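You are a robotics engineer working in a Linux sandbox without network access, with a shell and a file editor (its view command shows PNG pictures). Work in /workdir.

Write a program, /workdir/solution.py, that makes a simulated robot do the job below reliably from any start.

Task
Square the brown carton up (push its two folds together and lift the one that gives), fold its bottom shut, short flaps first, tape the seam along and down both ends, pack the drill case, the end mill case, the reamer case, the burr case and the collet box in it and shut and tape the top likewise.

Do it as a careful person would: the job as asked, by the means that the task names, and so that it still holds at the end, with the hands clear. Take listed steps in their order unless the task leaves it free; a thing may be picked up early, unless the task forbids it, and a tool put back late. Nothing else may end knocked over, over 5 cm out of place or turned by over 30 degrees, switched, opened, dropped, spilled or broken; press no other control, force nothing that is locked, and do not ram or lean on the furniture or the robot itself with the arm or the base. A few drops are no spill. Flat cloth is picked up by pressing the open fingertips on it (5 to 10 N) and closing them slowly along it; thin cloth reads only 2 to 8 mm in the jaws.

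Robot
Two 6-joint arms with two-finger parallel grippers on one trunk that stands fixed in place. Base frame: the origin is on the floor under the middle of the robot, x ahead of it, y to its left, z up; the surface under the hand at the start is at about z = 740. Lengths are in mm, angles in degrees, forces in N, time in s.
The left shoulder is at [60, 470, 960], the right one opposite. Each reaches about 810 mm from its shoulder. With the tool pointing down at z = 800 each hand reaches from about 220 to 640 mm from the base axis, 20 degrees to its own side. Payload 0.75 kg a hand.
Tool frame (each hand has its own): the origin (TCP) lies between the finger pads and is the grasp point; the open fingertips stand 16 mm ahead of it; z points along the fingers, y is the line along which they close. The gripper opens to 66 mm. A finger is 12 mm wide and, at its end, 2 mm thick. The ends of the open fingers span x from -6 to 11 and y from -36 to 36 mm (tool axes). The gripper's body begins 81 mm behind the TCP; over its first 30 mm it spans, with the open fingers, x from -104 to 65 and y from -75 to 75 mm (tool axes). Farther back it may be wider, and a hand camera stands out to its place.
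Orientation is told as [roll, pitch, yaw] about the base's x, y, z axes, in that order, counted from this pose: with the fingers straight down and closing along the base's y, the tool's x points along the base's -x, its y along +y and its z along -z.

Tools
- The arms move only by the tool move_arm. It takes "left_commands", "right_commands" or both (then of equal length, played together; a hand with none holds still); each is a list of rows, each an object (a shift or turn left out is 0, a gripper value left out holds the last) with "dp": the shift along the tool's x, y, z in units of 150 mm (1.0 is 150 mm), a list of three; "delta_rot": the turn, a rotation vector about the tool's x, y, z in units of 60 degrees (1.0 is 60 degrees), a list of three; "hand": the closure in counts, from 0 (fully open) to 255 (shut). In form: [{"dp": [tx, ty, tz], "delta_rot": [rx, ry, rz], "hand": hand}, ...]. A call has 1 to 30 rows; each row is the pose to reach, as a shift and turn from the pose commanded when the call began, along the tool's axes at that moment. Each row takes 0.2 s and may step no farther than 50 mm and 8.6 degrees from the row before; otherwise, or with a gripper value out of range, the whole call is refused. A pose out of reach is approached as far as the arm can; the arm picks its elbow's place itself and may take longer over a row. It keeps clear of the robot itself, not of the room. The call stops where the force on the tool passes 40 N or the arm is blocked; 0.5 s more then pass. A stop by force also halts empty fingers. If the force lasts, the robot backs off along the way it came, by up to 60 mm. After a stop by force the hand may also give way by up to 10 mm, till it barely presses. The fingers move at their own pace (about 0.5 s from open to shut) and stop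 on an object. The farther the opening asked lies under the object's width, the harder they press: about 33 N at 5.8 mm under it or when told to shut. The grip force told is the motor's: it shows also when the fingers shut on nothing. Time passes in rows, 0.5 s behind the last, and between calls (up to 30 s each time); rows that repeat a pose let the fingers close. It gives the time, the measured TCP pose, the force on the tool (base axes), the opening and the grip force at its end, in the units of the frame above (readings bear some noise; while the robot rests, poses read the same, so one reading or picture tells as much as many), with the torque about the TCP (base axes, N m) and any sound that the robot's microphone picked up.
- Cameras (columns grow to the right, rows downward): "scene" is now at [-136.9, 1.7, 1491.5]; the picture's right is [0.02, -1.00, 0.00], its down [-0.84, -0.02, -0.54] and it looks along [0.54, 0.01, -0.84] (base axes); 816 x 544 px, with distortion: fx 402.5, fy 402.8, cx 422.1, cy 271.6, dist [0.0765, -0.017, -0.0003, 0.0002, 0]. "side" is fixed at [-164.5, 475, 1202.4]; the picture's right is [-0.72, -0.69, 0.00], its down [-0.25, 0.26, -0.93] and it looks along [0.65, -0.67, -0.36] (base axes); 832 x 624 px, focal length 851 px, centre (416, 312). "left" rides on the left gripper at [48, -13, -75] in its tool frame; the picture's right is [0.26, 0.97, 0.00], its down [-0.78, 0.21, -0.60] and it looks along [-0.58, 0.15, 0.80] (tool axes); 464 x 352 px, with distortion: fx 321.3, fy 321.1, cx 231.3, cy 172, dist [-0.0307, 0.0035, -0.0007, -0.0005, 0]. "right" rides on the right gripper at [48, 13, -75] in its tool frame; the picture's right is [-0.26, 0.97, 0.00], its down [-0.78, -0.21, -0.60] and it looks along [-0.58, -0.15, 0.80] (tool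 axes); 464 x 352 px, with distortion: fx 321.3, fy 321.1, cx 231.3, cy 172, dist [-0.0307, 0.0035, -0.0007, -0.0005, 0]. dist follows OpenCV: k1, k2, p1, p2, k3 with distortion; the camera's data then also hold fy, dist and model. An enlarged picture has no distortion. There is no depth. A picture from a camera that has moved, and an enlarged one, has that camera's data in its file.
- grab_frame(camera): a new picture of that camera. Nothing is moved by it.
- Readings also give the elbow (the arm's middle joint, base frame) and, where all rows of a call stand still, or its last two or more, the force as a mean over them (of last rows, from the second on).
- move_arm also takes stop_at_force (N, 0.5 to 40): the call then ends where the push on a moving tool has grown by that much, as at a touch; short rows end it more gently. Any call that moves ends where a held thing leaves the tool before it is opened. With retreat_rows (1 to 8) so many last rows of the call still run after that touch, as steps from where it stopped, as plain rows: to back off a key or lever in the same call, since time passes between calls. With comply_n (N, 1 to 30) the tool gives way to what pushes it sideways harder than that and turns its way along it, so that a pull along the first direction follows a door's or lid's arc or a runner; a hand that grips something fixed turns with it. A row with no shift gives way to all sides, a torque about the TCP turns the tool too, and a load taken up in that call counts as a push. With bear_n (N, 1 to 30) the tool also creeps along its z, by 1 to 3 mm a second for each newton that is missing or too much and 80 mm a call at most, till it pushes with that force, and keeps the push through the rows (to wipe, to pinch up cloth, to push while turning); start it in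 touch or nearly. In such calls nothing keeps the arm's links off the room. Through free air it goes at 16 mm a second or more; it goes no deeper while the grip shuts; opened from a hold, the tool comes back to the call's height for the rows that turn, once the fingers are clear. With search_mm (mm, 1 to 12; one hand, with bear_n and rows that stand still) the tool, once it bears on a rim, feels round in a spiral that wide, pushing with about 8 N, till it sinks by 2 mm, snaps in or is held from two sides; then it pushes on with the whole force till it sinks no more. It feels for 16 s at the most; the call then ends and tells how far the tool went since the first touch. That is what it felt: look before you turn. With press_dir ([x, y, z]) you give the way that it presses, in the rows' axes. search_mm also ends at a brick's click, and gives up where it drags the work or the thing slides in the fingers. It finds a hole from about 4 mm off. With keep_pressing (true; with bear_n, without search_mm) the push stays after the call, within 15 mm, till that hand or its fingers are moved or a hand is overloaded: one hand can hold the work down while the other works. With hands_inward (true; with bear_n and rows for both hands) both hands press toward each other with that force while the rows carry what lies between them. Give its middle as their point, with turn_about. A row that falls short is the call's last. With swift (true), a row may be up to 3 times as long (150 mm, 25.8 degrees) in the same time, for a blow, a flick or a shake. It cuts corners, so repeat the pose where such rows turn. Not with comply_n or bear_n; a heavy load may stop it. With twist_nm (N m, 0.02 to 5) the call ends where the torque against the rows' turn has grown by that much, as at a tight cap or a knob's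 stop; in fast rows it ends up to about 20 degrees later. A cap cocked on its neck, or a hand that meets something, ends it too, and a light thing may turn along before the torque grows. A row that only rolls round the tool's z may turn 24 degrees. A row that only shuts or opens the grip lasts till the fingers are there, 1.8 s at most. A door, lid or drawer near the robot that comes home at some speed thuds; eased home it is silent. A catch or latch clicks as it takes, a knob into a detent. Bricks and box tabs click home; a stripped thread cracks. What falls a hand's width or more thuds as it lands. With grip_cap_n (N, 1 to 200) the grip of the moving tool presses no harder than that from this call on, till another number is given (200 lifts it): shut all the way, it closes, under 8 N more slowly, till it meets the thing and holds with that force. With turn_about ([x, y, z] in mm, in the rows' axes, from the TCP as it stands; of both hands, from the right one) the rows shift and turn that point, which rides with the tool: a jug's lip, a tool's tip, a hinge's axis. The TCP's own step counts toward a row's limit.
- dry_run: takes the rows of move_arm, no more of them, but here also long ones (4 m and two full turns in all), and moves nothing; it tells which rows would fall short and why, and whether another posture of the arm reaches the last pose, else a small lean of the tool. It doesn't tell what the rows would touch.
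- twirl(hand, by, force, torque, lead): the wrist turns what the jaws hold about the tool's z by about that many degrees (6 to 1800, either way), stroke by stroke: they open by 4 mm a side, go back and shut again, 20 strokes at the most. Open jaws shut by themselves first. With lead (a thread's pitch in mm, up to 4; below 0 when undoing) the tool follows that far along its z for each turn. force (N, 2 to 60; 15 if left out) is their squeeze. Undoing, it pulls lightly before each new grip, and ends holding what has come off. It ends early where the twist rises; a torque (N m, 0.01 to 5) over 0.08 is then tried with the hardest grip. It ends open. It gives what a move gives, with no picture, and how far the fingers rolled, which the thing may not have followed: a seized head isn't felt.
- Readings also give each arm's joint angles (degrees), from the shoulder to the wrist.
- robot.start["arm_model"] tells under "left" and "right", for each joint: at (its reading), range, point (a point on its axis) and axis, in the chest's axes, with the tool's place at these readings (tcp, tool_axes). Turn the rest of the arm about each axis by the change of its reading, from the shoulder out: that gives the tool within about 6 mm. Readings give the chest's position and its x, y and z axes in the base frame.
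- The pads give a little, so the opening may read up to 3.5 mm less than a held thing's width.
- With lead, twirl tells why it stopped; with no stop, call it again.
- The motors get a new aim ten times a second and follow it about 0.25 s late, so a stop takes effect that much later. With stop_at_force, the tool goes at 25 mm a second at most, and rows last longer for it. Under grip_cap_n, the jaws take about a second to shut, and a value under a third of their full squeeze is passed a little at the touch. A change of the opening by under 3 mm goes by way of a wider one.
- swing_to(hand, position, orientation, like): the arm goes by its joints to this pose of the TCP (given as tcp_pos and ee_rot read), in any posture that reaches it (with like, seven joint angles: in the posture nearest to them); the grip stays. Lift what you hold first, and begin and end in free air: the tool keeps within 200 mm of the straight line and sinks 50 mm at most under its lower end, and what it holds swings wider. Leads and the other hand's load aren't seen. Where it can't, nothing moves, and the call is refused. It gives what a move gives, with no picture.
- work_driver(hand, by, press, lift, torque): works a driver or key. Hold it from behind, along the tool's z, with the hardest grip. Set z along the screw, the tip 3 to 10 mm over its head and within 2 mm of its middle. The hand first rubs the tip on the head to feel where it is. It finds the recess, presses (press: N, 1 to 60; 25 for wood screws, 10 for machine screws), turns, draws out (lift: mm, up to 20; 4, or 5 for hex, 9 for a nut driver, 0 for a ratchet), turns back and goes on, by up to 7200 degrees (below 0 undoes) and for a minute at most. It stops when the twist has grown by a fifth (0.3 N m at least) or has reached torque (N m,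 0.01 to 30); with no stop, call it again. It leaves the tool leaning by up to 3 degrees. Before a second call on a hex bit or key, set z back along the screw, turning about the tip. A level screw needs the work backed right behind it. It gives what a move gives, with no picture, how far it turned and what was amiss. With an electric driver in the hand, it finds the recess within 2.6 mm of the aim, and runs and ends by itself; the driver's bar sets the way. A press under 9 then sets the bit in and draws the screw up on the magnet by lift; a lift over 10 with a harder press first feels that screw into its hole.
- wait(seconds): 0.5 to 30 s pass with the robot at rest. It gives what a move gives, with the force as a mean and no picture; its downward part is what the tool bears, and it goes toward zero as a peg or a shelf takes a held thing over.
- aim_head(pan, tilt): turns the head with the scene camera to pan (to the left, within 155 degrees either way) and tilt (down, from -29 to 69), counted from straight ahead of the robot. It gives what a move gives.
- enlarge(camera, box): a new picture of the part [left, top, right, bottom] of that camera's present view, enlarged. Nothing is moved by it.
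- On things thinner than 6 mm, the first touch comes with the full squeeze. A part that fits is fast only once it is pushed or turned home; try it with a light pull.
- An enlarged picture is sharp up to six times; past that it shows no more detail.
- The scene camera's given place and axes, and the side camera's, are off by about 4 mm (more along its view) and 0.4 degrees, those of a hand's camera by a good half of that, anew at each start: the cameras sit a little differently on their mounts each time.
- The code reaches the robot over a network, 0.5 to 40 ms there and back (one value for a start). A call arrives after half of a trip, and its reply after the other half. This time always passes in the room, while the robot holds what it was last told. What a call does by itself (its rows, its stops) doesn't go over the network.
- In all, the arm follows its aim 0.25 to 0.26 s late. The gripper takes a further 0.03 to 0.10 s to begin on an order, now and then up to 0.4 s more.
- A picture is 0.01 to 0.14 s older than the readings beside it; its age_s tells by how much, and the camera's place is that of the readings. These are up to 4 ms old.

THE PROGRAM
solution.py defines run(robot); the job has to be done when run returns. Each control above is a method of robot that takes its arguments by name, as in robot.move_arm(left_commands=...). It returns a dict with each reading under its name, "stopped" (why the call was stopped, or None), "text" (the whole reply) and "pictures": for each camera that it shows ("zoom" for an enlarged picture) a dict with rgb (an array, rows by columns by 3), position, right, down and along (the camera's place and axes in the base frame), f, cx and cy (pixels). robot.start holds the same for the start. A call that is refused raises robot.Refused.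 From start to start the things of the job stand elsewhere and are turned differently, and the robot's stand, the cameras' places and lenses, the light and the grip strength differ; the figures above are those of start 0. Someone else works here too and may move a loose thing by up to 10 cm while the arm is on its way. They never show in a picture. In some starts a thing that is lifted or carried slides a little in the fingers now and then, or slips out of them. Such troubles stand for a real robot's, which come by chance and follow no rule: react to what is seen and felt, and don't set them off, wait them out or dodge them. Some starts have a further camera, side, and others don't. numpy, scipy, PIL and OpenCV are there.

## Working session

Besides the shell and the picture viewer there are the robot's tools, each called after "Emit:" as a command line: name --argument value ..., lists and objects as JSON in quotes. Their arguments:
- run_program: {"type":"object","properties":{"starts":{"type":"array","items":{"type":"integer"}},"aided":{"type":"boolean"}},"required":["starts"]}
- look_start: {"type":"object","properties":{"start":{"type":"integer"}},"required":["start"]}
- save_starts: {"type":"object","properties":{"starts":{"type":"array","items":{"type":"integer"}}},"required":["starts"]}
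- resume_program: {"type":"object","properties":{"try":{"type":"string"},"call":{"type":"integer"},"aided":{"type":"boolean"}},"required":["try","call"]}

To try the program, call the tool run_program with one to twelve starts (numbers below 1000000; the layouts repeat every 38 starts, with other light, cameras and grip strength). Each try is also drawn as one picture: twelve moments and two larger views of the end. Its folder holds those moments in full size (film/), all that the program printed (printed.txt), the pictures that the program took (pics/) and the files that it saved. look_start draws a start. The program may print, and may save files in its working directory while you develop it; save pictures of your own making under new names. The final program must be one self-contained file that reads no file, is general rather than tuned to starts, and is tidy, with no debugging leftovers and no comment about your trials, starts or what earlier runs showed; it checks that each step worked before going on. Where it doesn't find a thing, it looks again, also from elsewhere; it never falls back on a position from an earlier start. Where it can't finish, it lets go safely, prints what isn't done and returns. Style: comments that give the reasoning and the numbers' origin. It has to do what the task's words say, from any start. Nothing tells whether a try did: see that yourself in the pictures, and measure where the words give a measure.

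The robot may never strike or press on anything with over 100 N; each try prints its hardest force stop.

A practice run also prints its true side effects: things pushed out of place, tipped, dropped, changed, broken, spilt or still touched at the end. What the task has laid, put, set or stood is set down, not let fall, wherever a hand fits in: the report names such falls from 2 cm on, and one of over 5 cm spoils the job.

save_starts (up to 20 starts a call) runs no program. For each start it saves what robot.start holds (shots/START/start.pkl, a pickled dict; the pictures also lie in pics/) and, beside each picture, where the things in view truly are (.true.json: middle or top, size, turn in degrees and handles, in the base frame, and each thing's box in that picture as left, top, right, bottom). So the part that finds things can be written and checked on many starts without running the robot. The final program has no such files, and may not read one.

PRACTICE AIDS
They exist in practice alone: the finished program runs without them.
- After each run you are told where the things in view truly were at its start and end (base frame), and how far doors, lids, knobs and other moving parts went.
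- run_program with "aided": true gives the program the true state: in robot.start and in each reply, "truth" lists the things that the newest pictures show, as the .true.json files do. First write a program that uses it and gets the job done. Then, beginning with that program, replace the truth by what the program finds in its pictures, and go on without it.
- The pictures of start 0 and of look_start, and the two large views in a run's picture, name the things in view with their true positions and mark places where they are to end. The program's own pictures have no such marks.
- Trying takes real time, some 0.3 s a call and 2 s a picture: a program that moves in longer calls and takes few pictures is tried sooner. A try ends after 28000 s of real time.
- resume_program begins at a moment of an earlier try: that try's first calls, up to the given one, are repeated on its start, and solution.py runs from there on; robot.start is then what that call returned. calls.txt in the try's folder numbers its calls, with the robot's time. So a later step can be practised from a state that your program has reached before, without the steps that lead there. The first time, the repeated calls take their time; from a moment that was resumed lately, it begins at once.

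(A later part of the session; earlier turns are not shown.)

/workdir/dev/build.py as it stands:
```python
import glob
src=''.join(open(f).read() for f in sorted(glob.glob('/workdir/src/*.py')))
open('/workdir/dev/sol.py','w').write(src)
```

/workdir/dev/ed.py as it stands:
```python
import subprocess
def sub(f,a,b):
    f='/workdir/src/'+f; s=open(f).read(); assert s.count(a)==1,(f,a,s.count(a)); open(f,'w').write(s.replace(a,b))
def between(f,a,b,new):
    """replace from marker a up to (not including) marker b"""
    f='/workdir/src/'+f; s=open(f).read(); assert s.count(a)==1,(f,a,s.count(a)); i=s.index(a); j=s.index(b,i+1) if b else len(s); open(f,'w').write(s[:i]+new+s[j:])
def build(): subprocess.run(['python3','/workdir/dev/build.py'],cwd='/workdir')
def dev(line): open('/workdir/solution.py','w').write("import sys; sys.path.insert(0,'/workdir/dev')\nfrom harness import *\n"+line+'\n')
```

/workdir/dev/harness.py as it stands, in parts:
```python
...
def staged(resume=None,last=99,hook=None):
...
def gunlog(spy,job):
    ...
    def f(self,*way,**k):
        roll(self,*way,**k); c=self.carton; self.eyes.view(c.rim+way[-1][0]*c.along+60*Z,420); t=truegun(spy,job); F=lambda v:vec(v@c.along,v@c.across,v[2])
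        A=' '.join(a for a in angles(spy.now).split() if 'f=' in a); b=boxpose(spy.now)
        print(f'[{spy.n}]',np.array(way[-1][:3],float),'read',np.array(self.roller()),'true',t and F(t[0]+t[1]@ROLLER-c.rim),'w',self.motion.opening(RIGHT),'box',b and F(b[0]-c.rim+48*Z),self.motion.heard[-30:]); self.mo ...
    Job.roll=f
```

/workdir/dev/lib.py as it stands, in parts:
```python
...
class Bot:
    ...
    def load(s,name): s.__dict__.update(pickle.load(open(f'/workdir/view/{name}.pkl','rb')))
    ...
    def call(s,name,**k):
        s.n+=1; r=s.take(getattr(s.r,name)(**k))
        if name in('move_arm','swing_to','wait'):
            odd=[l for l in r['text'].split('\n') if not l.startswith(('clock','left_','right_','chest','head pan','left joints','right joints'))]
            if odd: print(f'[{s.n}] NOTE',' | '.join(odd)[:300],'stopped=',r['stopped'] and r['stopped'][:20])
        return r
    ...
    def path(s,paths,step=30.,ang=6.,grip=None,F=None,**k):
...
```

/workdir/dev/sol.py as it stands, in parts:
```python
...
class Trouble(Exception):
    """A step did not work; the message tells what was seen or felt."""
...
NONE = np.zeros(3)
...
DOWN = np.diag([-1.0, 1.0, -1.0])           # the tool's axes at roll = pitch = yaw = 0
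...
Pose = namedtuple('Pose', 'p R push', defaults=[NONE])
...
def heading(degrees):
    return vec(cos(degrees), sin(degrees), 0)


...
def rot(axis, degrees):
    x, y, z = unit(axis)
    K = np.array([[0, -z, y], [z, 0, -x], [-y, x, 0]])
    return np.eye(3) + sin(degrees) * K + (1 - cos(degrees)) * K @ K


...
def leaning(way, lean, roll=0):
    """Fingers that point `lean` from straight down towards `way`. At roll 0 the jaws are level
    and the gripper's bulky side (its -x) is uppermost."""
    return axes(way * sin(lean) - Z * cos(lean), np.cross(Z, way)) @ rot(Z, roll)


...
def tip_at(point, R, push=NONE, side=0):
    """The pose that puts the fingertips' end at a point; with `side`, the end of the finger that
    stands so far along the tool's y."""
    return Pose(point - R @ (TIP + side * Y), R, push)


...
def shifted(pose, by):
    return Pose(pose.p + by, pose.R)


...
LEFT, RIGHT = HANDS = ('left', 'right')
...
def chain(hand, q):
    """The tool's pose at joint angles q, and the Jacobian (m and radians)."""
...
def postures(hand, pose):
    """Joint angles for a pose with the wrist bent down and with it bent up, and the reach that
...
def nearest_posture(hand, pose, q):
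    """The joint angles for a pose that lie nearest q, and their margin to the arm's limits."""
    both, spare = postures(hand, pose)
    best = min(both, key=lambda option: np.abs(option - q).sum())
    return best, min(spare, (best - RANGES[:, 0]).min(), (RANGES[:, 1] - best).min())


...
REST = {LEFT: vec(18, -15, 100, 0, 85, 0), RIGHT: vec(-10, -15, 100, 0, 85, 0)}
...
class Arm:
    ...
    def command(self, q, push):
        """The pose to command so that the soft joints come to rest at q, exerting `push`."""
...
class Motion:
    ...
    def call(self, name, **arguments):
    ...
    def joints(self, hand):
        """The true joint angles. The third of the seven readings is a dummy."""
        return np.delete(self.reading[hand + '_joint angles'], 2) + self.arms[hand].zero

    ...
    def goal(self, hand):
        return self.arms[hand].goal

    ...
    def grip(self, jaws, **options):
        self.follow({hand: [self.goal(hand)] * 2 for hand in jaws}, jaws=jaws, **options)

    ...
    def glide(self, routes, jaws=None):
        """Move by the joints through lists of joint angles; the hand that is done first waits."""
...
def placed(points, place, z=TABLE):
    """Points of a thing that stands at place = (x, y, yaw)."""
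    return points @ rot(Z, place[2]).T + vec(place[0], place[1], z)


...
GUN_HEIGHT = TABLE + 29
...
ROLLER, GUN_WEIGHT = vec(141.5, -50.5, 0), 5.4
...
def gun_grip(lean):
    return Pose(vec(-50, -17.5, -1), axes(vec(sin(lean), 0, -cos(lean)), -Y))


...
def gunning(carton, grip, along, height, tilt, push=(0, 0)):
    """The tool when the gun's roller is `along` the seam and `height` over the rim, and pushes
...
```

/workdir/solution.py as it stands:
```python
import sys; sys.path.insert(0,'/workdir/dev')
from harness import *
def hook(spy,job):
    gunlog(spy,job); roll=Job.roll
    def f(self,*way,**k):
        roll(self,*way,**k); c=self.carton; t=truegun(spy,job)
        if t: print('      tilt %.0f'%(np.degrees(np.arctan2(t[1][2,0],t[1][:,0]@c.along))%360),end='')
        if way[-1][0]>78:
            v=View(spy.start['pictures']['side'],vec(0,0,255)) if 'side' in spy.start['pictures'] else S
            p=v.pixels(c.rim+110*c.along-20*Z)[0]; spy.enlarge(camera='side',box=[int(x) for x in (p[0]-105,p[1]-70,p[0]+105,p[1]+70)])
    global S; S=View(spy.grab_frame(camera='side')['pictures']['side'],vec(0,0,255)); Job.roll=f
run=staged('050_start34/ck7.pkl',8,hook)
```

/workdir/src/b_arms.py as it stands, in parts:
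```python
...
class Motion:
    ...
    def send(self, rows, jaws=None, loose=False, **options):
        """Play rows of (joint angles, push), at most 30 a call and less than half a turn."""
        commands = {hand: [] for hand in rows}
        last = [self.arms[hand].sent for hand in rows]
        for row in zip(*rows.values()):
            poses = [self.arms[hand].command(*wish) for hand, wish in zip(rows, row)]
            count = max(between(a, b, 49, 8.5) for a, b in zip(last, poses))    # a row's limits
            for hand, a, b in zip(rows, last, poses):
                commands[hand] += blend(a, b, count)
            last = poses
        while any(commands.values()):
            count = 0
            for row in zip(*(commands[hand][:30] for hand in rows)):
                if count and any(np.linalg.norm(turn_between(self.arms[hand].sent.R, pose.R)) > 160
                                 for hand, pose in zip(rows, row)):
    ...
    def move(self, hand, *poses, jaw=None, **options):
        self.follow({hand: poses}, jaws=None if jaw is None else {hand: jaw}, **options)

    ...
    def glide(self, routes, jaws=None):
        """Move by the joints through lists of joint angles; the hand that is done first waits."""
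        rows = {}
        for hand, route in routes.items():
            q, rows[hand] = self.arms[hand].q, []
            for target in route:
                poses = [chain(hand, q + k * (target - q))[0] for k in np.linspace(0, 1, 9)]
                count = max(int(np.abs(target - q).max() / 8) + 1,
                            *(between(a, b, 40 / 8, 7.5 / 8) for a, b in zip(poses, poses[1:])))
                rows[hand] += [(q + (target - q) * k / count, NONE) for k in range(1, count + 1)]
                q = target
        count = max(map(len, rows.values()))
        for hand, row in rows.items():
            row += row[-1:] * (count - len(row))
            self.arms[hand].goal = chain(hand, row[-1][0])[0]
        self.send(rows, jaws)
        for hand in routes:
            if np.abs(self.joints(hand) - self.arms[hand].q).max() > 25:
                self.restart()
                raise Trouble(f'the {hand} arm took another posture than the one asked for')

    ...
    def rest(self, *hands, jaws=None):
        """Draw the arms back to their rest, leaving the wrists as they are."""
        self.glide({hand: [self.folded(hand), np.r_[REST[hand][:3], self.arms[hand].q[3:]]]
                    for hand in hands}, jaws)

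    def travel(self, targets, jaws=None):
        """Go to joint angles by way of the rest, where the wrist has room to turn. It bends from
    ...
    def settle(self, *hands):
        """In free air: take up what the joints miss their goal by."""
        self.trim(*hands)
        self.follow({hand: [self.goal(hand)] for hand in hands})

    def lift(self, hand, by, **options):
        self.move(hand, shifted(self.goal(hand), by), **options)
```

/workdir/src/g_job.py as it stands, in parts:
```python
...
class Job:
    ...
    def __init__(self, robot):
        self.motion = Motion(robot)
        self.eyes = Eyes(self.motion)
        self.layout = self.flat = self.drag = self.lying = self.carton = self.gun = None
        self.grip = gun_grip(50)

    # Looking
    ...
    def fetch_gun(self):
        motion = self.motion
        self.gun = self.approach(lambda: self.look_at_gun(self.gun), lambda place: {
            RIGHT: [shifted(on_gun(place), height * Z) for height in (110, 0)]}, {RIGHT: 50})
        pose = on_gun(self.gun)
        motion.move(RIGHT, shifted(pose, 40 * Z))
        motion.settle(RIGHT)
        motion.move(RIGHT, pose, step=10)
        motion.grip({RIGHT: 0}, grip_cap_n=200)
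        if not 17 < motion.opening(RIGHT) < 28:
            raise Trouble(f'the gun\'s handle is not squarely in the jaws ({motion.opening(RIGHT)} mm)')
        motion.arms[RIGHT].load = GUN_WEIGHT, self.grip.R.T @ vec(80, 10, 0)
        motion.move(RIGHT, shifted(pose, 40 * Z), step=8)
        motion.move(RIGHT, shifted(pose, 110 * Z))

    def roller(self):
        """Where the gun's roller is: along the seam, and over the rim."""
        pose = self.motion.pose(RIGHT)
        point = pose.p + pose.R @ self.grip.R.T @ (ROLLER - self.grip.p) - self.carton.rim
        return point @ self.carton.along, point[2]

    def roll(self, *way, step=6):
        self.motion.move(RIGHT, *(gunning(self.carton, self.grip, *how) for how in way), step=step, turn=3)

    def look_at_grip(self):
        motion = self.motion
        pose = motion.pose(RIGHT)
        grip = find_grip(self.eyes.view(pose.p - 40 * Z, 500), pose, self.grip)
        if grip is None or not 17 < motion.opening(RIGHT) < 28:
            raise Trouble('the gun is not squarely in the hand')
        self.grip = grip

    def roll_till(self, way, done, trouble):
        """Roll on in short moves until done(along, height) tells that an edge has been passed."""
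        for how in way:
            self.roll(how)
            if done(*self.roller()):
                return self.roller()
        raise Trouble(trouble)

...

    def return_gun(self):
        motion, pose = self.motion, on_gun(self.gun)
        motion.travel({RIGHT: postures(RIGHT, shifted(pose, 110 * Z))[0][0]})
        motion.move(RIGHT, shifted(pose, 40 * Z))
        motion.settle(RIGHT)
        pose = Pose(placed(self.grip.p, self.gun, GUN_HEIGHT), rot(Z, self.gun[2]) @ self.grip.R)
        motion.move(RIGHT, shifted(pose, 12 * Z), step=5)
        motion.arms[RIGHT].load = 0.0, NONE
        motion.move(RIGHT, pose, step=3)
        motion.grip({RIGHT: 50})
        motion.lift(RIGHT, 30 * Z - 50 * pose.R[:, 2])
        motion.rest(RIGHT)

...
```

View /workdir/view/s.png

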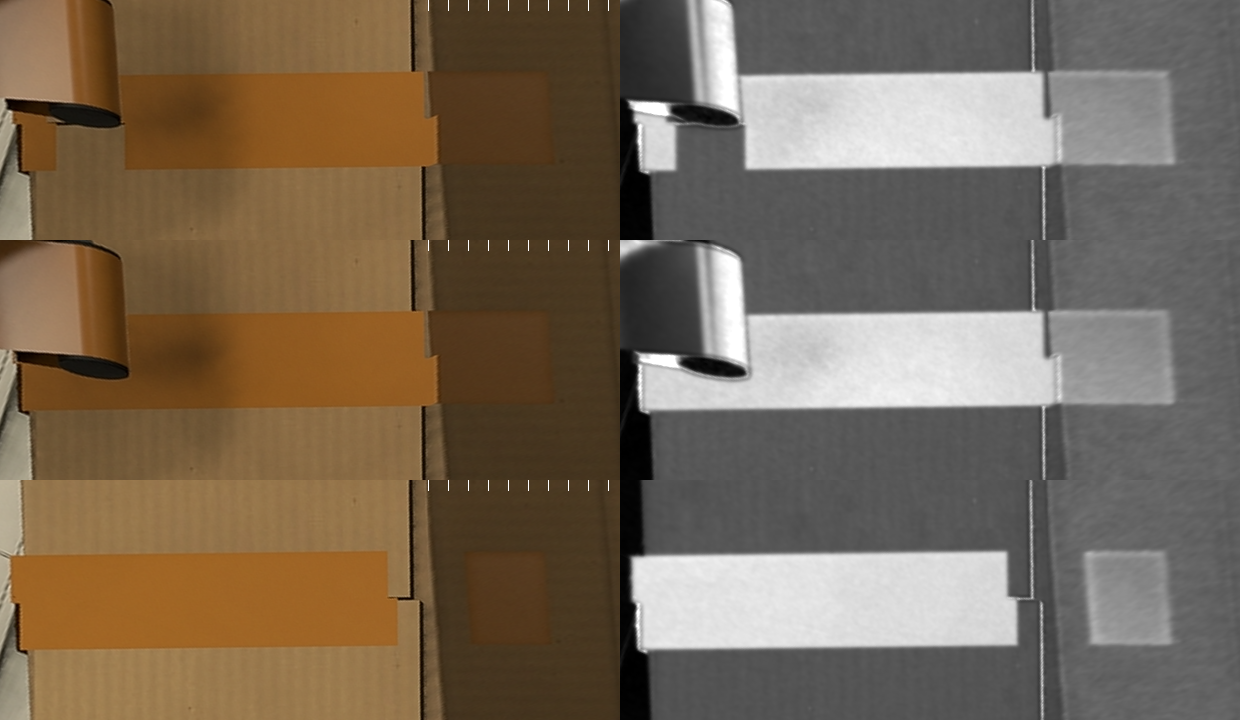

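```bash
cd /workdir/dev; python3 - <<'E'
from ed import *
between('g_job.py',"    def roll_till(self","    def return_gun(self):",'''    def steady_carton(self):
        """The left fingertips press on the far long flap, beside the gun's way."""
        motion, carton = self.motion, self.carton
        press = tip_at(carton.rim + 10 * carton.along - 55 * carton.across + 2 * Z,
                       leaning(-heading(carton.yaw - 55), 40, -90))
        motion.lift(LEFT, 30 * Z + 10 * carton.along)
        motion.move(LEFT, shifted(press, 35 * Z), jaw=0)
        motion.move(LEFT, press, press._replace(push=-12 * Z), step=10)

    def lay_strip(self, halfway):
        """Press the tape on 58 mm down the right end, and roll up, along the seam and down the
        left end. The roller's radius is 14 mm. The tape sticks only where the roller bears on
        it, so the push turns slowly round each edge. Tells whether the strip stayed whole."""
        motion = self.motion
        self.roll((-170, 20, 285), step=20)
        self.look_at_grip()
        self.roll((-150, -55, 282), step=20)
        motion.settle(RIGHT)
        motion.heard = ''
        self.roll((-135, -58, 282), (-116, -58, 282), (-116, -58, 282, (7, 0)), (-116, -25, 282, (7, 2)))
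        self.roll((-116, 2, 282, (6, 3)), (-115, 14, 282, (5, 2)), (-109, 18, 281, (4, 0)),
                  (-101, 16, 280, (3, -4)), (-88, 14, 279, (3, -7)), step=3)
        self.roll((-20, 14, 276, (3, -8)))
        along, level = self.roller()
        if along < -45:
            raise Trouble('the roller did not get over the first edge')
        halfway()
        self.roll(*((along, level, tilt, (3, -8)) for along, tilt in ((20, 262), (45, 235), (65, 208))))
        # The far edge is felt: the roller drops over it.
        level = self.roller()[1]
        for along in range(69, 140, 4):
            self.roll((along, level, 208, (3, -8)))
            if self.roller()[1] < level - 7:
                break
        else:
            raise Trouble('the roller did not drop over the far edge')
        self.roll(*((along, level - down, 208, (push, -6))
                    for down, push in ((8, 1), (14, -1), (20, -3), (58, -3.5))), step=3)
        whole = 'rip' in motion.heard and 'snap' not in motion.heard
        # Tilted and drawn away, the gun cuts the tape.
        along, height = self.roller()
        self.roll((along + 10, height, 222), (along + 45, height + 5, 250))
        self.roll((150, 60, 255), step=20)
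        return whole

    def tape(self):
        """Once the tape holds the flaps, the left hand leaves the seam. A strip that has a gap
        gets another on top."""
        motion = self.motion
        motion.travel({RIGHT: postures(RIGHT, gunning(self.carton, self.grip, -170, 20, 285))[0][0]})
        for halfway in (self.steady_carton, lambda: None, lambda: None):
            whole = self.lay_strip(halfway)
            self.roll((0, 70, 275), (-130, 60, 285))
            if whole:
                break
        motion.lift(LEFT, 40 * Z)
        motion.rest(LEFT)

''')
sub('b_arms.py','''        commands = {hand: [] for hand in rows}
''','''        commands, size = {hand: [] for hand in rows}, 3 if options.get('swift') else 1
''')
sub('b_arms.py',"count = max(between(a, b, 49, 8.5) for a, b in zip(last, poses))    # a row's limits","count = max(between(a, b, 49 * size, 8.5 * size) for a, b in zip(last, poses))  # a row's limits")
sub('b_arms.py','''        """Move by the joints through lists of joint angles; the hand that is done first waits."""
        rows = {}
''','''        """Move by the joints through lists of joint angles; the hand that is done first waits.
        A wrist that bends from one side to the other leaps over its singularity in one swift row."""
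        rows, swift = {}, False
''')
sub('b_arms.py','''                rows[hand] += [(q + (target - q) * k / count, NONE) for k in range(1, count + 1)]
                q = target
''','''                way = np.linspace(q, target, count + 1)[1:]
                if q[4] * target[4] < 0:
                    way[:, 4], swift = np.copysign(np.maximum(np.abs(way[:, 4]), 11.5), way[:, 4]), True
                rows[hand] += [(angles, NONE) for angles in way]
                q = target
''')
sub('b_arms.py',"        self.send(rows, jaws)\n        for hand in routes:","        self.send(rows, jaws, swift=swift)\n        for hand in routes:")
build(); dev("run=staged('050_start34/ck7.pkl',18,gunlog)")
E
```

```text
(no output)
```

Emit:
resume_program --try "050_start34" --call 171 --aided true

```text
start 34: the program ran to its end; ended at 610 s after 144 calls; force stops 1, the hardest at 42 N; side effects: pk gun is still touched; picture: runs/055_start34/film.png
truly, at the start (base frame, mm): brown carton middle [416.0, -64.0, 742.0], turned -77.0 degrees; drill case middle [472.0, 144.0, 751.0], turned -87.0 degrees; brown carton inside top [375.0, -74.0, 818.0], turned -77.0 degrees; end mill case middle [502.0, 323.0, 752.0], turned -127.0 degrees; reamer case middle [638.0, 231.0, 753.0], turned 14.0 degrees; burr case middle [320.0, 191.0, 750.0], turned -66.0 degrees; collet box middle [614.0, 320.0, 764.0], turned -37.0 degrees; brown carton left bottom flap middle [330.0, -58.0, 748.0], turned to 0.0 degrees (shut 90.0, open 0.0); brown carton front bottom flap middle [332.0, -84.0, 742.0], turned to 0.0 degrees (shut 90.0, open 0.0); brown carton back bottom flap middle [366.0, -230.0, 751.0], turned to 0.0 degrees (shut 90.0, open 0.0); brown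 carton left wall middle [411.0, -40.0, 748.0], turned to 2.0 degrees (shut 90.0, open 0.0); brown carton back wall middle [450.0, -210.0, 751.0], turned to 178.0 degrees (shut 90.0, open 0.0); brown carton left top flap middle [491.0, -21.0, 748.0], turned to 0.0 degrees (shut 90.0, open 0.0); brown carton front top flap middle [500.0, -45.0, 742.0], turned to 0.0 degrees (shut 90.0, open 0.0); brown carton back top flap middle [534.0, -191.0, 751.0], turned to 0.0 degrees (shut 90.0, open 0.0)
truly, at the end (base frame, mm): brown carton middle [328.0, -138.0, 864.0], turned -36.0 degrees; drill case middle [472.0, 144.0, 751.0], turned -87.0 degrees; brown carton inside top [373.0, -76.0, 906.0], turned -36.0 degrees; end mill case middle [502.0, 323.0, 752.0], turned -127.0 degrees; reamer case middle [589.0, 206.0, 753.0], turned -90.0 degrees; burr case middle [320.0, 191.0, 750.0], turned -66.0 degrees; collet box middle [614.0, 320.0, 764.0], turned -37.0 degrees; blue tape gun middle [543.0, -471.0, 769.0], turned 6.0 degrees; taped white parcel middle [820.0, -540.0, 800.0], turned -93.0 degrees; brown carton right wall middle [458.0, -137.0, 864.0], turned to 88.0 degrees (shut 90.0, open 0.0); brown carton front top flap middle [328.0, -137.0, 778.0], turned to 0.5 degrees (shut 90.0, open 0.0); brown carton back bottom flap middle [400.0, -47.0, 912.0], turned to 90.4 degrees (shut 90.0, open 0.0); brown carton left bottom flap middle [323.0, -40.0, 907.0], turned to 92.2 degrees (shut 90.0, open 0.0); brown carton back wall middle [423.0, -16.0, 864.0], turned to 92.0 degrees (shut 90.0, open 0.0); brown carton right bottom flap middle [427.0, -114.0, 907.0], turned to 91.7 degrees (shut 90.0, open 0.0); brown carton left wall middle [293.0, -17.0, 864.0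], turned to 88.0 degrees (shut 90.0, open 0.0)
truly, parts that move: brown carton left bottom flap turns from 90 (shut) to 0 (open) degrees: 0 at the start, 0 to 92.4 on the way, 92.2 at the end; brown carton front bottom flap turns from 90 (shut) to 0 (open) degrees: 0 at the start, 0 to 90.4 on the way, 90 at the end; brown carton back bottom flap turns from 90 (shut) to 0 (open) degrees: 0 at the start, 0 to 90.4 on the way, 90.4 at the end; brown carton left wall turns from 90 (shut) to 0 (open) degrees: 2 at the start, 2 to 88.1 on the way, 88 at the end; brown carton back wall turns from 90 (shut) to 0 (open) degrees: 178 at the start, 91.9 to 178 on the way, 92 at the end; brown carton left top flap turns from 90 (shut) to 0 (open) degrees: 0 at the start, 0 to 0 on the way, 0 at the end; brown carton front top flap turns from 90 (shut) to 0 (open) degrees: 0 at the start, 0 to 0.5 on the way, 0.5 at the end; brown carton back top flap turns from 90 (shut) to 0 (open) degrees: 0 at the start, 0 to 1.7 on the way, 1.7 at the end
```

```bash
cd /workdir; grep -v "NOTE heard" runs/055*/log.txt | cut -c1-170 
```

```text
[175] [-170.   20.  285.] read [-162.9   29.2] true [-161.8  -15.4   23.2] w 21.7 box [ 4.3  0.2 -0.1] 
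[178] [-150.  -55.  282.] read [-140.5  -56.4] true [-143.1   -4.5  -56.8] w 21.7 box [ 4.3  0.2 -0.1] 
[181] [-116.  -25.  282.] read [-99.9 -17.7] true [-110.4   -4.2  -21.3] w 22.0 box [ 4.6  0.4 -0.1] heard: rip
[183] [-88.  14. 279.] read [-75.7  14.2] true [-78.7   3.6  13.8] w 21.8 box [ 4.7  0.4 -0.1] heard: rip, rip
[185] [-20.  14. 276.] read [-7.7 13.5] true [-9.7  3.5 14.1] w 21.8 box [ 4.7  0.4 -0.1] heard: rip, rip
[191] [ 65.   13.5 208. ] read [77.6 10.1] true [79.4  1.5 13.2] w 21.8 box [ 7.7  0.2 -0.2] : rip, rip, ripheard: rip, rip
[193] [ 69.   10.1 208. ] read [79.8  9.7] true [81.1  1.7 13.2] w 21.8 box [ 7.7  0.2 -0.2] 
[195] [ 73.   10.1 208. ] read [83.6  9.5] true [85.1  0.4 13.5] w 21.8 box [ 7.7  0.2 -0.2] 
[197] [ 77.   10.1 208. ] read [87.6  9.6] true [88.5  1.8 13.7] w 21.8 box [ 7.7  0.2 -0.2] 
[199] [ 81.   10.1 208. ] read [91.5  9.8] true [93.9  1.7 12.2] w 21.8 box [ 7.7  0.2 -0.2] 
[201] [ 85.   10.1 208. ] read [95.4  9.6] true [97.5  1.9 13.2] w 21.8 box [ 7.7  0.2 -0.2] heard: rip
[203] [ 89.   10.1 208. ] read [99.5  9.3] true [101.7   1.7  12.2] w 21.8 box [ 7.7  0.2 -0.2] 
[205] [ 93.   10.1 208. ] read [104.6   9.7] true [104.9   2.3  12.7] w 21.8 box [ 7.7  0.2 -0.2] 
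[207] [ 97.   10.1 208. ] read [112.1   7.7] true [117.9   5.2   6.2] w 21.8 box [ 7.7  0.2 -0.2] 
[209] [101.   10.1 208. ] read [120.5  -1.7] true [123.2   4.7   0. ] w 21.8 box [ 7.7  0.2 -0.2] 
[211] [101.  -47.9 208. ] read [113.3 -52.6] true [123.8   2.2 -60.3] w 22.0 box [ 7.5  0.1 -0.2] heard: rip, rip
[213] [158.3 -47.6 250. ] read [151.5 -44.8] true [164.7  -4.1 -46.1] w 22.0 box [ 7.5  0.1 -0.2] 
[215] [150.  60. 255.] read [146.3  69. ] true [157.6  -2.7  69.1] w 22.0 box [ 7.5  0.1 -0.2] heard: snap
[219] [-130.   60.  285.] read [-131.8   69.4] true [-126.6    0.2   69.5] w 21.7 box [ 7.5  0.1 -0.2] 
[221] [-170.   20.  285.] read [-172.7   30. ] true [-169.3    1.7   28.9] w 21.7 box [ 7.5  0.1 -0.2] 
[224] [-150.  -55.  282.] read [-151.   -54.6] true [-149.3    2.   -52.6] w 21.7 box [ 7.5  0.1 -0.2] 
[227] [-116.  -25.  282.] read [-97.9 -21.3] true [-108.4   -4.7  -24.3] w 22.1 box [ 7.5  0.1 -0.2] heard: rip
[229] [-88.  14. 279.] read [-74.4  13.3] true [-76.7   2.8  13.8] w 21.7 box [ 7.5  0.1 -0.2] heard: rip
[231] [-20.  14. 276.] read [-7.9 13.1] true [-9.6  6.2 13.8] w 21.7 box [ 7.5  0.1 -0.2] heard: rip, rip
[234] [ 65.   13.1 208. ] read [78.3 10.1] true [81.   3.2 12.2] w 21.7 box [ 7.5  0.1 -0.2] , rip, rip, ripheard: rip, rip
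[236] [ 69.   10.1 208. ] read [80.   9.4] true [82.5  4.2 12.4] w 21.7 box [ 7.5  0.1 -0.2] 
[238] [ 73.   10.1 208. ] read [85.1  9.6] true [85.5  1.8 14.5] w 21.7 box [ 7.5  0.1 -0.2] 
[240] [ 77.   10.1 208. ] read [87.2  9.3] true [88.5  2.1 12.7] w 21.7 box [ 7.5  0.1 -0.2] 
[242] [ 81.   10.1 208. ] read [92.7  9.2] true [93.4  2.3 12.7] w 21.7 box [ 7.5  0.1 -0.2] heard: rip
[244] [ 85.   10.1 208. ] read [96.2  8.8] true [97.9  2.7 12.4] w 21.7 box [ 7.5  0.1 -0.2] 
[246] [ 89.   10.1 208. ] read [101.3   9. ] true [103.9   2.3  12.2] w 21.7 box [ 7.5  0.1 -0.2] 
[248] [ 93.   10.1 208. ] read [104.8   8.5] true [106.5   1.4  12.5] w 21.7 box [ 7.5  0.1 -0.2] 
[250] [ 97.   10.1 208. ] read [116.5   3.9] true [121.4   4.1   2. ] w 21.8 box [ 7.5  0.1 -0.2] 
[252] [101.   10.1 208. ] read [122.6  -3.7] true [125.8   4.5  -2.9] w 21.9 box [ 7.5  0.1 -0.2] 
[254] [101.  -47.9 208. ] read [113.3 -52.6] true [123.4   3.6 -61.1] w 21.9 box [ 7.5  0.1 -0.2] heard: rip, rip
[256] [158.3 -47.6 250. ] read [150.8 -46.7] true [163.2  -2.2 -48.2] w 21.9 box [ 7.5  0.1 -0.2] 
[258] [150.  60. 255.] read [145.1  68. ] true [157.5  -0.7  67.9] w 21.9 box [ 7.5  0.1 -0.2] heard: snap
[262] [-130.   60.  285.] read [-129.5   68.7] true [-123.4   -1.4   71.9] w 21.9 box [ 7.5  0.1 -0.2] 
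[264] [-170.   20.  285.] read [-171.1   29.1] true [-166.9    1.5   30.7] w 21.9 box [ 7.5  0.1 -0.2] 
[267] [-150.  -55.  282.] read [-149.2  -55.6] true [-145.5    2.8  -53.9] w 21.9 box [ 7.5  0.1 -0.2] 
[270] [-116.  -25.  282.] read [-97.4 -19.4] true [-107.6    0.1  -22.6] w 22.0 box [ 7.5  0.1 -0.2] 
[272] [-88.  14. 279.] read [-75.3  14.4] true [-77.7   6.2  14. ] w 21.8 box [ 7.5  0.1 -0.2] heard: rip
[274] [-20.  14. 276.] read [-8.5 14.1] true [-10.    7.3  14.3] w 21.8 box [ 7.5  0.1 -0.2] heard: rip, rip
[277] [ 65.   14.1 208. ] read [76.3 10.3] true [77.4  5.  13.2] w 21.8 box [ 7.5  0.1 -0.2] , rip, rip, ripheard: rip, rip
[279] [ 69.   10.3 208. ] read [78.3 10.2] true [79.8  3.7 13.2] w 21.8 box [ 7.5  0.1 -0.2] 
[281] [ 73.   10.3 208. ] read [83.   9.8] true [84.1  4.6 13.2] w 21.8 box [ 7.5  0.1 -0.2] 
[283] [ 77.   10.3 208. ] read [86.4  9.8] true [88.3  4.3 13.2] w 21.8 box [ 7.5  0.1 -0.2] 
[285] [ 81.   10.3 208. ] read [91.  9.] true [91.9  4.7 13.2] w 21.8 box [ 7.5  0.1 -0.2] 
[287] [ 85.   10.3 208. ] read [94.8 10.2] true [95.3  3.9 13.4] w 21.8 box [ 7.5  0.1 -0.2] heard: rip
[289] [ 89.   10.3 208. ] read [98.1 10.1] true [98.6  5.3 13.6] w 21.8 box [ 7.5  0.1 -0.2] 
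[291] [ 93.   10.3 208. ] read [102.2  10. ] true [102.8   5.1  13.6] w 21.8 box [ 7.5  0.1 -0.2] 
[293] [ 97.   10.3 208. ] read [107.4   9. ] true [110.    5.   11.4] w 21.8 box [ 7.5  0.1 -0.2] 
[295] [101.   10.3 208. ] read [121.   -2.3] true [124.8   6.6  -2.2] w 21.8 box [ 7.5  0.1 -0.2] 
[297] [101.  -47.7 208. ] read [112.2 -50.8] true [123.5   3.9 -60.3] w 22.3 box [ 7.5  0.1 -0.2] heard: rip
[299] [157.2 -45.8 250. ] read [149.2 -44.4] true [163.9  -0.8 -46.1] w 22.3 box [ 7.5  0.1 -0.2] 
[301] [150.  60. 255.] read [141.7  67.3] true [156.9   0.9  67.2] w 22.3 box [ 7.5  0.1 -0.2] heard: snap
[305] [-130.   60.  285.] read [-131.1   68.8] true [-126.4    0.7   69.2] w 21.8 box [ 7.5  0.1 -0.2] 
== [308] 8 tape[] t=592 cpu=14 heard 
    [328.0, -138.0, 864.0] -36.0 90 bbf=90.4 bw=92 fbf=90 lbf=92.2 lw=88 rbf=91.7 rw=88
    true [375.4 -77.  863.8] yaw -36.0 up [ 0.  0. -1.] th 88.0 | seen [381.2 -85.1 140.9  -4.3 912.   70.   70.    0.    0. ]
  [314] NOTE  stopped in row 4 (right hand): the force on the tool passed its limit at 42 N (the readings are from
Traceback (most recent call last):
  File "/workdir/dev/harness.py", line 60, in run
    try: step(*args)
         ~~~~^^^^^^^
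  File "/workdir/dev/sol.py", line 1737, in return_gun
    motion.move(RIGHT, pose, step=3)
    ~~~~~~~~~~~^^^^^^^^^^^^^^^^^^^^^
  File "/workdir/dev/sol.py", line 374, in move
    self.follow({hand: poses}, jaws=None if jaw is None else {hand: jaw}, **options)
    ~~~~~~~~~~~^^^^^^^^^^^^^^^^^^^^^^^^^^^^^^^^^^^^^^^^^^^^^^^^^^^^^^^^^^^^^^^^^^^^^
sol.Trouble: stopped in row 4 (right hand): the force on the tool passed its limit at 42 N (the readings are from after the stop); the commanded pose is now the measured 
== [315] FAILED t=610 cpu=14 heard 
    [328.0, -138.0, 864.0] -36.0 90 bbf=90.4 bw=92 ftf=0.5 lbf=92.2 lw=88 rbf=91.7 rw=88
    true [375.4 -77.  863.8] yaw -36.0 up [ 0. -0. -1.] th 88.0 | seen [381.2 -85.1 140.9  -4.3 912.   70.   70.    0.    0. ]
```

```bash
cd /workdir/dev; sed -i "s/,self.motion.heard\[-30:\]); self.motion.heard=''/)/" harness.py; python3 - <<'E'
from ed import *
sub('g_job.py','''        pose = Pose(placed(self.grip.p, self.gun, GUN_HEIGHT), rot(Z, self.gun[2]) @ self.grip.R)
''','')
sub('g_job.py','''        motion.arms[RIGHT].load = GUN_WEIGHT,''','''        self.grip = gun_grip(50)
        motion.arms[RIGHT].load = GUN_WEIGHT,''')
sub('g_job.py','''        self.layout = self.flat = self.drag = self.lying = self.carton = self.gun = None
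        self.grip = gun_grip(50)
''','''        self.layout = self.flat = self.drag = self.lying = self.carton = self.gun = self.grip = None
''')
build(); dev("run=staged('055_start34/ck8.pkl',18)")
E
```

```text
(no output)
```

Emit:
resume_program --try "055_start34" --call 308 --aided true

```text
start 34: the program ran to its end; ended at 626 s after 13 calls; force stops 0; side effects: none; picture: runs/056_start34/film.png
truly, at the start (base frame, mm): brown carton middle [416.0, -64.0, 742.0], turned -77.0 degrees; drill case middle [472.0, 144.0, 751.0], turned -87.0 degrees; brown carton inside top [375.0, -74.0, 818.0], turned -77.0 degrees; end mill case middle [502.0, 323.0, 752.0], turned -127.0 degrees; reamer case middle [638.0, 231.0, 753.0], turned 14.0 degrees; burr case middle [320.0, 191.0, 750.0], turned -66.0 degrees; collet box middle [614.0, 320.0, 764.0], turned -37.0 degrees; brown carton left bottom flap middle [330.0, -58.0, 748.0], turned to 0.0 degrees (shut 90.0, open 0.0); brown carton front bottom flap middle [332.0, -84.0, 742.0], turned to 0.0 degrees (shut 90.0, open 0.0); brown carton back bottom flap middle [366.0, -230.0, 751.0], turned to 0.0 degrees (shut 90.0, open 0.0); brown carton left wall middle [411.0, -40.0, 748.0], turned to 2.0 degrees (shut 90.0, open 0.0); brown carton back wall middle [450.0, -210.0, 751.0], turned to 178.0 degrees (shut 90.0, open 0.0); brown carton left top flap middle [491.0, -21.0, 748.0], turned to 0.0 degrees (shut 90.0, open 0.0); brown carton front top flap middle [500.0, -45.0, 742.0], turned to 0.0 degrees (shut 90.0, open 0.0); brown carton back top flap middle [534.0, -191.0, 751.0], turned to 0.0 degrees (shut 90.0, open 0.0)
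truly, at the end (base frame, mm): brown carton middle [329.0, -138.0, 864.0], turned -36.0 degrees; drill case middle [472.0, 144.0, 751.0], turned -87.0 degrees; brown carton inside top [374.0, -76.0, 906.0], turned -36.0 degrees; end mill case middle [502.0, 323.0, 752.0], turned -127.0 degrees; reamer case middle [589.0, 206.0, 753.0], turned -90.0 degrees; burr case middle [320.0, 191.0, 750.0], turned -66.0 degrees; collet box middle [614.0, 320.0, 764.0], turned -37.0 degrees; brown carton right bottom flap middle [429.0, -114.0, 907.0], turned to 91.7 degrees (shut 90.0, open 0.0); brown carton front bottom flap middle [351.0, -107.0, 912.0], turned to 90.0 degrees (shut 90.0, open 0.0)
truly, parts that move: brown carton left bottom flap turns from 90 (shut) to 0 (open) degrees: 0 at the start, 0 to 92.4 on the way, 92.2 at the end; brown carton front bottom flap turns from 90 (shut) to 0 (open) degrees: 0 at the start, 0 to 90.4 on the way, 90 at the end; brown carton back bottom flap turns from 90 (shut) to 0 (open) degrees: 0 at the start, 0 to 90.4 on the way, 90.4 at the end; brown carton left wall turns from 90 (shut) to 0 (open) degrees: 2 at the start, 2 to 88.1 on the way, 87.9 at the end; brown carton back wall turns from 90 (shut) to 0 (open) degrees: 178 at the start, 91.9 to 178 on the way, 92.1 at the end; brown carton left top flap turns from 90 (shut) to 0 (open) degrees: 0 at the start, 0 to 0 on the way, 0 at the end; brown carton front top flap turns from 90 (shut) to 0 (open) degrees: 0 at the start, 0 to 0.5 on the way, 0.5 at the end; brown carton back top flap turns from 90 (shut) to 0 (open) degrees: 0 at the start, 0 to 1.6 on the way, 1.6 at the end
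```

```bash
cd /workdir; cat runs/056*/log.txt | cut -c1-220 
```

```text
== [318] 9 return_gun[] t=616 cpu=1 heard 
    [329.0, -138.0, 864.0] -36.0 90 bbf=90.4 bw=92.1 fbf=90 lbf=92.2 lw=87.9 rbf=91.7
    true [375.9 -77.5 863.7] yaw -35.7 up [-0.  0. -1.] th 87.9 | seen [381.2 -85.1 140.9  -4.3 912.   70.   70.    0.    0. ]
  [320] NOTE left hand out of reach, approached as far as the arm can: row 26 (row 26: joint 4 at its end (1 is at the shoulder); sho None
Traceback (most recent call last):
  File "/workdir/dev/harness.py", line 60, in run
    try: step(*args)
         ~~~~^^^^^^^
  File "/workdir/dev/sol.py", line 1755, in turn_over
    way = route(self.approach(self.look, lambda carton: by_hand(route(carton)), {LEFT: 60, RIGHT: 0}))
                ~~~~~~~~~~~~~^^^^^^^^^^^^^^^^^^^^^^^^^^^^^^^^^^^^^^^^^^^^^^^^^^^^^^^^^^^^^^^^^^^^^^^^
  File "/workdir/dev/sol.py", line 1410, in approach
    self.motion.begin(route(found), jaws)
    ~~~~~~~~~~~~~~~~~^^^^^^^^^^^^^^^^^^^^
sol.Trouble: a pose was out of reach
== [321] FAILED t=626 cpu=4 heard 
    [329.0, -138.0, 864.0] -36.0 90 fbf=90 rbf=91.7
    true [375.4 -76.2 863.6] yaw -36.6 up [-0. -0. -1.] th 90 | seen [377.6 -78.4 144.5  -5.7 912.   90.   95.   90.   90. ]
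```

```bash
cd /workdir; cat > solution.py <<'E'
import sys; sys.path.insert(0,'/workdir/dev')
from harness import *
@logged
def run(spy):
    spy.n,i,job,spy.truth=pickle.load(open('/workdir/runs/056_start34/ck9.pkl','rb')); job.motion.robot=spy; m=job.motion
    def rep(tag,h):
        a=m.arms[h]; print(tag,'t',spy.clock,'goal',a.q,'got-goal',m.joints(h)-a.q,'bias',a.bias)
    def swing(h,q):
        a=m.arms[h]; a.bias=0*a.bias; P=a.command(q,NONE); aim=nearest_posture(h,P,q)[0]
        r=m.call('swing_to',hand=h,position=P.p.tolist(),orientation=Rotation.from_matrix(P.R@DOWN.T).as_euler('xyz',degrees=True).tolist(),like=np.insert(aim,2,0).tolist())
        a.sent=P; a.goal=chain(h,q)[0]; print('   ',r['text'].split('\n')[0][:200] if 'clock' not in r['text'][:8] else '',r['stopped'])
    for h in HANDS:
        A=REST[h][:3]
        m.glide({h:[np.r_[A,126,30,81]]}); rep('before',h)
        for q in (np.r_[A,126,-30,81],np.r_[A,-60,40,-100],np.r_[A,150,-70,160],np.r_[A,0,85,0]):
            try: swing(h,q)
            except Trouble as t: print(t); continue
            rep('swung',h); m.move(h,m.goal(h)); rep('  still',h)
        m.glide({h:[np.r_[A+(20,20,-20),0,85,0]]}); rep('  away',h)
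E
```

```text
(no output)
```

Emit:
resume_program --try "056_start34" --call 318

```text
start 34: the program ran to its end; ended at 662 s after 20 calls; force stops 0; side effects: none; picture: runs/057_start34/film.png
truly, at the start (base frame, mm): brown carton middle [416.0, -64.0, 742.0], turned -77.0 degrees; drill case middle [472.0, 144.0, 751.0], turned -87.0 degrees; brown carton inside top [375.0, -74.0, 818.0], turned -77.0 degrees; end mill case middle [502.0, 323.0, 752.0], turned -127.0 degrees; reamer case middle [638.0, 231.0, 753.0], turned 14.0 degrees; burr case middle [320.0, 191.0, 750.0], turned -66.0 degrees; collet box middle [614.0, 320.0, 764.0], turned -37.0 degrees; brown carton left bottom flap middle [330.0, -58.0, 748.0], turned to 0.0 degrees (shut 90.0, open 0.0); brown carton front bottom flap middle [332.0, -84.0, 742.0], turned to 0.0 degrees (shut 90.0, open 0.0); brown carton back bottom flap middle [366.0, -230.0, 751.0], turned to 0.0 degrees (shut 90.0, open 0.0); brown carton left wall middle [411.0, -40.0, 748.0], turned to 2.0 degrees (shut 90.0, open 0.0); brown carton back wall middle [450.0, -210.0, 751.0], turned to 178.0 degrees (shut 90.0, open 0.0); brown carton left top flap middle [491.0, -21.0, 748.0], turned to 0.0 degrees (shut 90.0, open 0.0); brown carton front top flap middle [500.0, -45.0, 742.0], turned to 0.0 degrees (shut 90.0, open 0.0); brown carton back top flap middle [534.0, -191.0, 751.0], turned to 0.0 degrees (shut 90.0, open 0.0)
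truly, at the end (base frame, mm): brown carton middle [329.0, -138.0, 864.0], turned -36.0 degrees; drill case middle [472.0, 144.0, 751.0], turned -87.0 degrees; brown carton inside top [374.0, -76.0, 906.0], turned -36.0 degrees; end mill case middle [502.0, 323.0, 752.0], turned -127.0 degrees; reamer case middle [589.0, 206.0, 753.0], turned -90.0 degrees; burr case middle [320.0, 191.0, 750.0], turned -66.0 degrees; collet box middle [614.0, 320.0, 764.0], turned -37.0 degrees; brown carton back bottom flap middle [401.0, -48.0, 912.0], turned to 90.4 degrees (shut 90.0, open 0.0); brown carton left bottom flap middle [324.0, -41.0, 907.0], turned to 92.2 degrees (shut 90.0, open 0.0); brown carton back wall middle [423.0, -17.0, 864.0], turned to 92.1 degrees (shut 90.0, open 0.0); brown carton left wall middle [293.0, -18.0, 864.0], turned to 87.9 degrees (shut 90.0, open 0.0); brown carton right bottom flap middle [429.0, -114.0, 907.0], turned to 91.7 degrees (shut 90.0, open 0.0); blue tape gun middle [562.0, -467.0, 769.0], turned 6.0 degrees; brown carton right wall middle [459.0, -137.0, 864.0], turned to 87.9 degrees (shut 90.0, open 0.0); brown carton front bottom flap middle [351.0, -107.0, 912.0], turned to 90.0 degrees (shut 90.0, open 0.0); brown carton back top flap middle [422.0, -17.0, 778.0], turned to 1.6 degrees (shut 90.0, open 0.0)
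truly, parts that move: brown carton left bottom flap turns from 90 (shut) to 0 (open) degrees: 0 at the start, 0 to 92.2 on the way, 92.2 at the end; brown carton front bottom flap turns from 90 (shut) to 0 (open) degrees: 0 at the start, 0 to 90 on the way, 90 at the end; brown carton back bottom flap turns from 90 (shut) to 0 (open) degrees: 0 at the start, 0 to 90.4 on the way, 90.4 at the end; brown carton left wall turns from 90 (shut) to 0 (open) degrees: 2 at the start, 2 to 87.9 on the way, 87.9 at the end; brown carton back wall turns from 90 (shut) to 0 (open) degrees: 178 at the start, 92.1 to 178 on the way, 92.1 at the end; brown carton left top flap turns from 90 (shut) to 0 (open) degrees: 0 at the start, 0 to 0 on the way, 0 at the end; brown carton front top flap turns from 90 (shut) to 0 (open) degrees: 0 at the start, 0 to 0.5 on the way, 0.5 at the end; brown carton back top flap turns from 90 (shut) to 0 (open) degrees: 0 at the start, 0 to 1.6 on the way, 1.6 at the end
```

```bash
cd /workdir; cat runs/057*/log.txt | cut -c1-260 
```

```text
before t 620.3 goal [ 18. -15. 100. 126.  30.  81.] got-goal [ 0.1 -0.2  0.3  0.9  1.  -1.4] bias [-0.1  0.2 -0.5 -0.4  0.5  0.4]
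     None
swung t 622.2 goal [ 18. -15. 100. 126. -30.  81.] got-goal [-0.2 -0.2  0.3 -0.   0.5 -0. ] bias [-0.  0. -0. -0.  0.  0.]
  still t 622.9 goal [ 18. -15. 100. 126. -30.  81.] got-goal [-0.2 -0.2  0.3 -0.   0.5 -0. ] bias [-0.  0. -0. -0.  0.  0.]
     None
swung t 627.3 goal [  18.  -15.  100.  -60.   40. -100.] got-goal [-0.2 -0.2  0.3 -0.1 -0.2  0.3] bias [-0.  0. -0. -0.  0.  0.]
  still t 628.0 goal [  18.  -15.  100.  -60.   40. -100.] got-goal [-0.2 -0.2  0.3 -0.1 -0.2  0.3] bias [-0.  0. -0. -0.  0.  0.]
     None
swung t 632.8 goal [ 18. -15. 100. 150. -70. 160.] got-goal [-0.1 -0.3  0.3 -0.1  0.1 -0.3] bias [-0.  0. -0. -0.  0.  0.]
  still t 633.5 goal [ 18. -15. 100. 150. -70. 160.] got-goal [-0.1 -0.3  0.3 -0.1  0.1 -0.2] bias [-0.  0. -0. -0.  0.  0.]
     None
swung t 637.6 goal [ 18. -15. 100.   0.  85.   0.] got-goal [-0.4  0.   0.7  0.2 -0.2 -0. ] bias [-0.  0. -0. -0.  0.  0.]
  still t 638.3 goal [ 18. -15. 100.   0.  85.  -0.] got-goal [-0.3  0.   0.7 -0.1 -0.1 -0. ] bias [-0.  0. -0. -0.  0.  0.]
  away t 639.9 goal [38.  5. 80.  0. 85.  0.] got-goal [-0.2 -0.3  0.1 -0.1  0.3 -0.3] bias [-0.  0. -0. -0.  0.  0.]
before t 642.0 goal [-10. -15. 100. 126.  30.  81.] got-goal [-0.3  0.1 -0.3  1.2 -0.3 -0.9] bias [ 0.3  0.6  0.2  0.1 -0.3  0.2]
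     None
swung t 643.9 goal [-10. -15. 100. 126. -30.  81.] got-goal [-0.3 -0.  -0.2  0.   0.3 -0.5] bias [ 0.  0.  0.  0. -0.  0.]
  still t 644.7 goal [-10. -15. 100. 126. -30.  81.] got-goal [-0.3 -0.  -0.2 -0.4  0.2  0.1] bias [ 0.  0.  0.  0. -0.  0.]
     None
swung t 649.0 goal [ -10.  -15.  100.  -60.   40. -100.] got-goal [-0.1 -0.  -0.3  0.1 -0.2 -0.1] bias [ 0.  0.  0.  0. -0.  0.]
  still t 649.8 goal [ -10.  -15.  100.  -60.   40. -100.] got-goal [-0.1 -0.  -0.3 -0.8  0.   0.3] bias [ 0.  0.  0.  0. -0.  0.]
     None
swung t 654.6 goal [-10. -15. 100. 150. -70. 160.] got-goal [-0.1 -0.1 -0.4 -0.4  0.2 -0.1] bias [ 0.  0.  0.  0. -0.  0.]
  still t 655.3 goal [-10. -15. 100. 150. -70. 160.] got-goal [-0.1 -0.1 -0.4 -0.4  0.2 -0.1] bias [ 0.  0.  0.  0. -0.  0.]
     None
swung t 659.4 goal [-10. -15. 100.   0.  85.   0.] got-goal [-0.3 -0.8 -0.1  0.  -0.1 -0.1] bias [ 0.  0.  0.  0. -0.  0.]
  still t 660.1 goal [-10. -15. 100.  -0.  85.   0.] got-goal [-0.3 -0.7 -0.2 -0.2  0.  -0.1] bias [ 0.  0.  0.  0. -0.  0.]
  away t 661.6 goal [10.  5. 80.  0. 85.  0.] got-goal [ 0.  -0.2 -0.2 -0.1  0.2 -0.2] bias [ 0.  0.  0.  0. -0.  0.]
```

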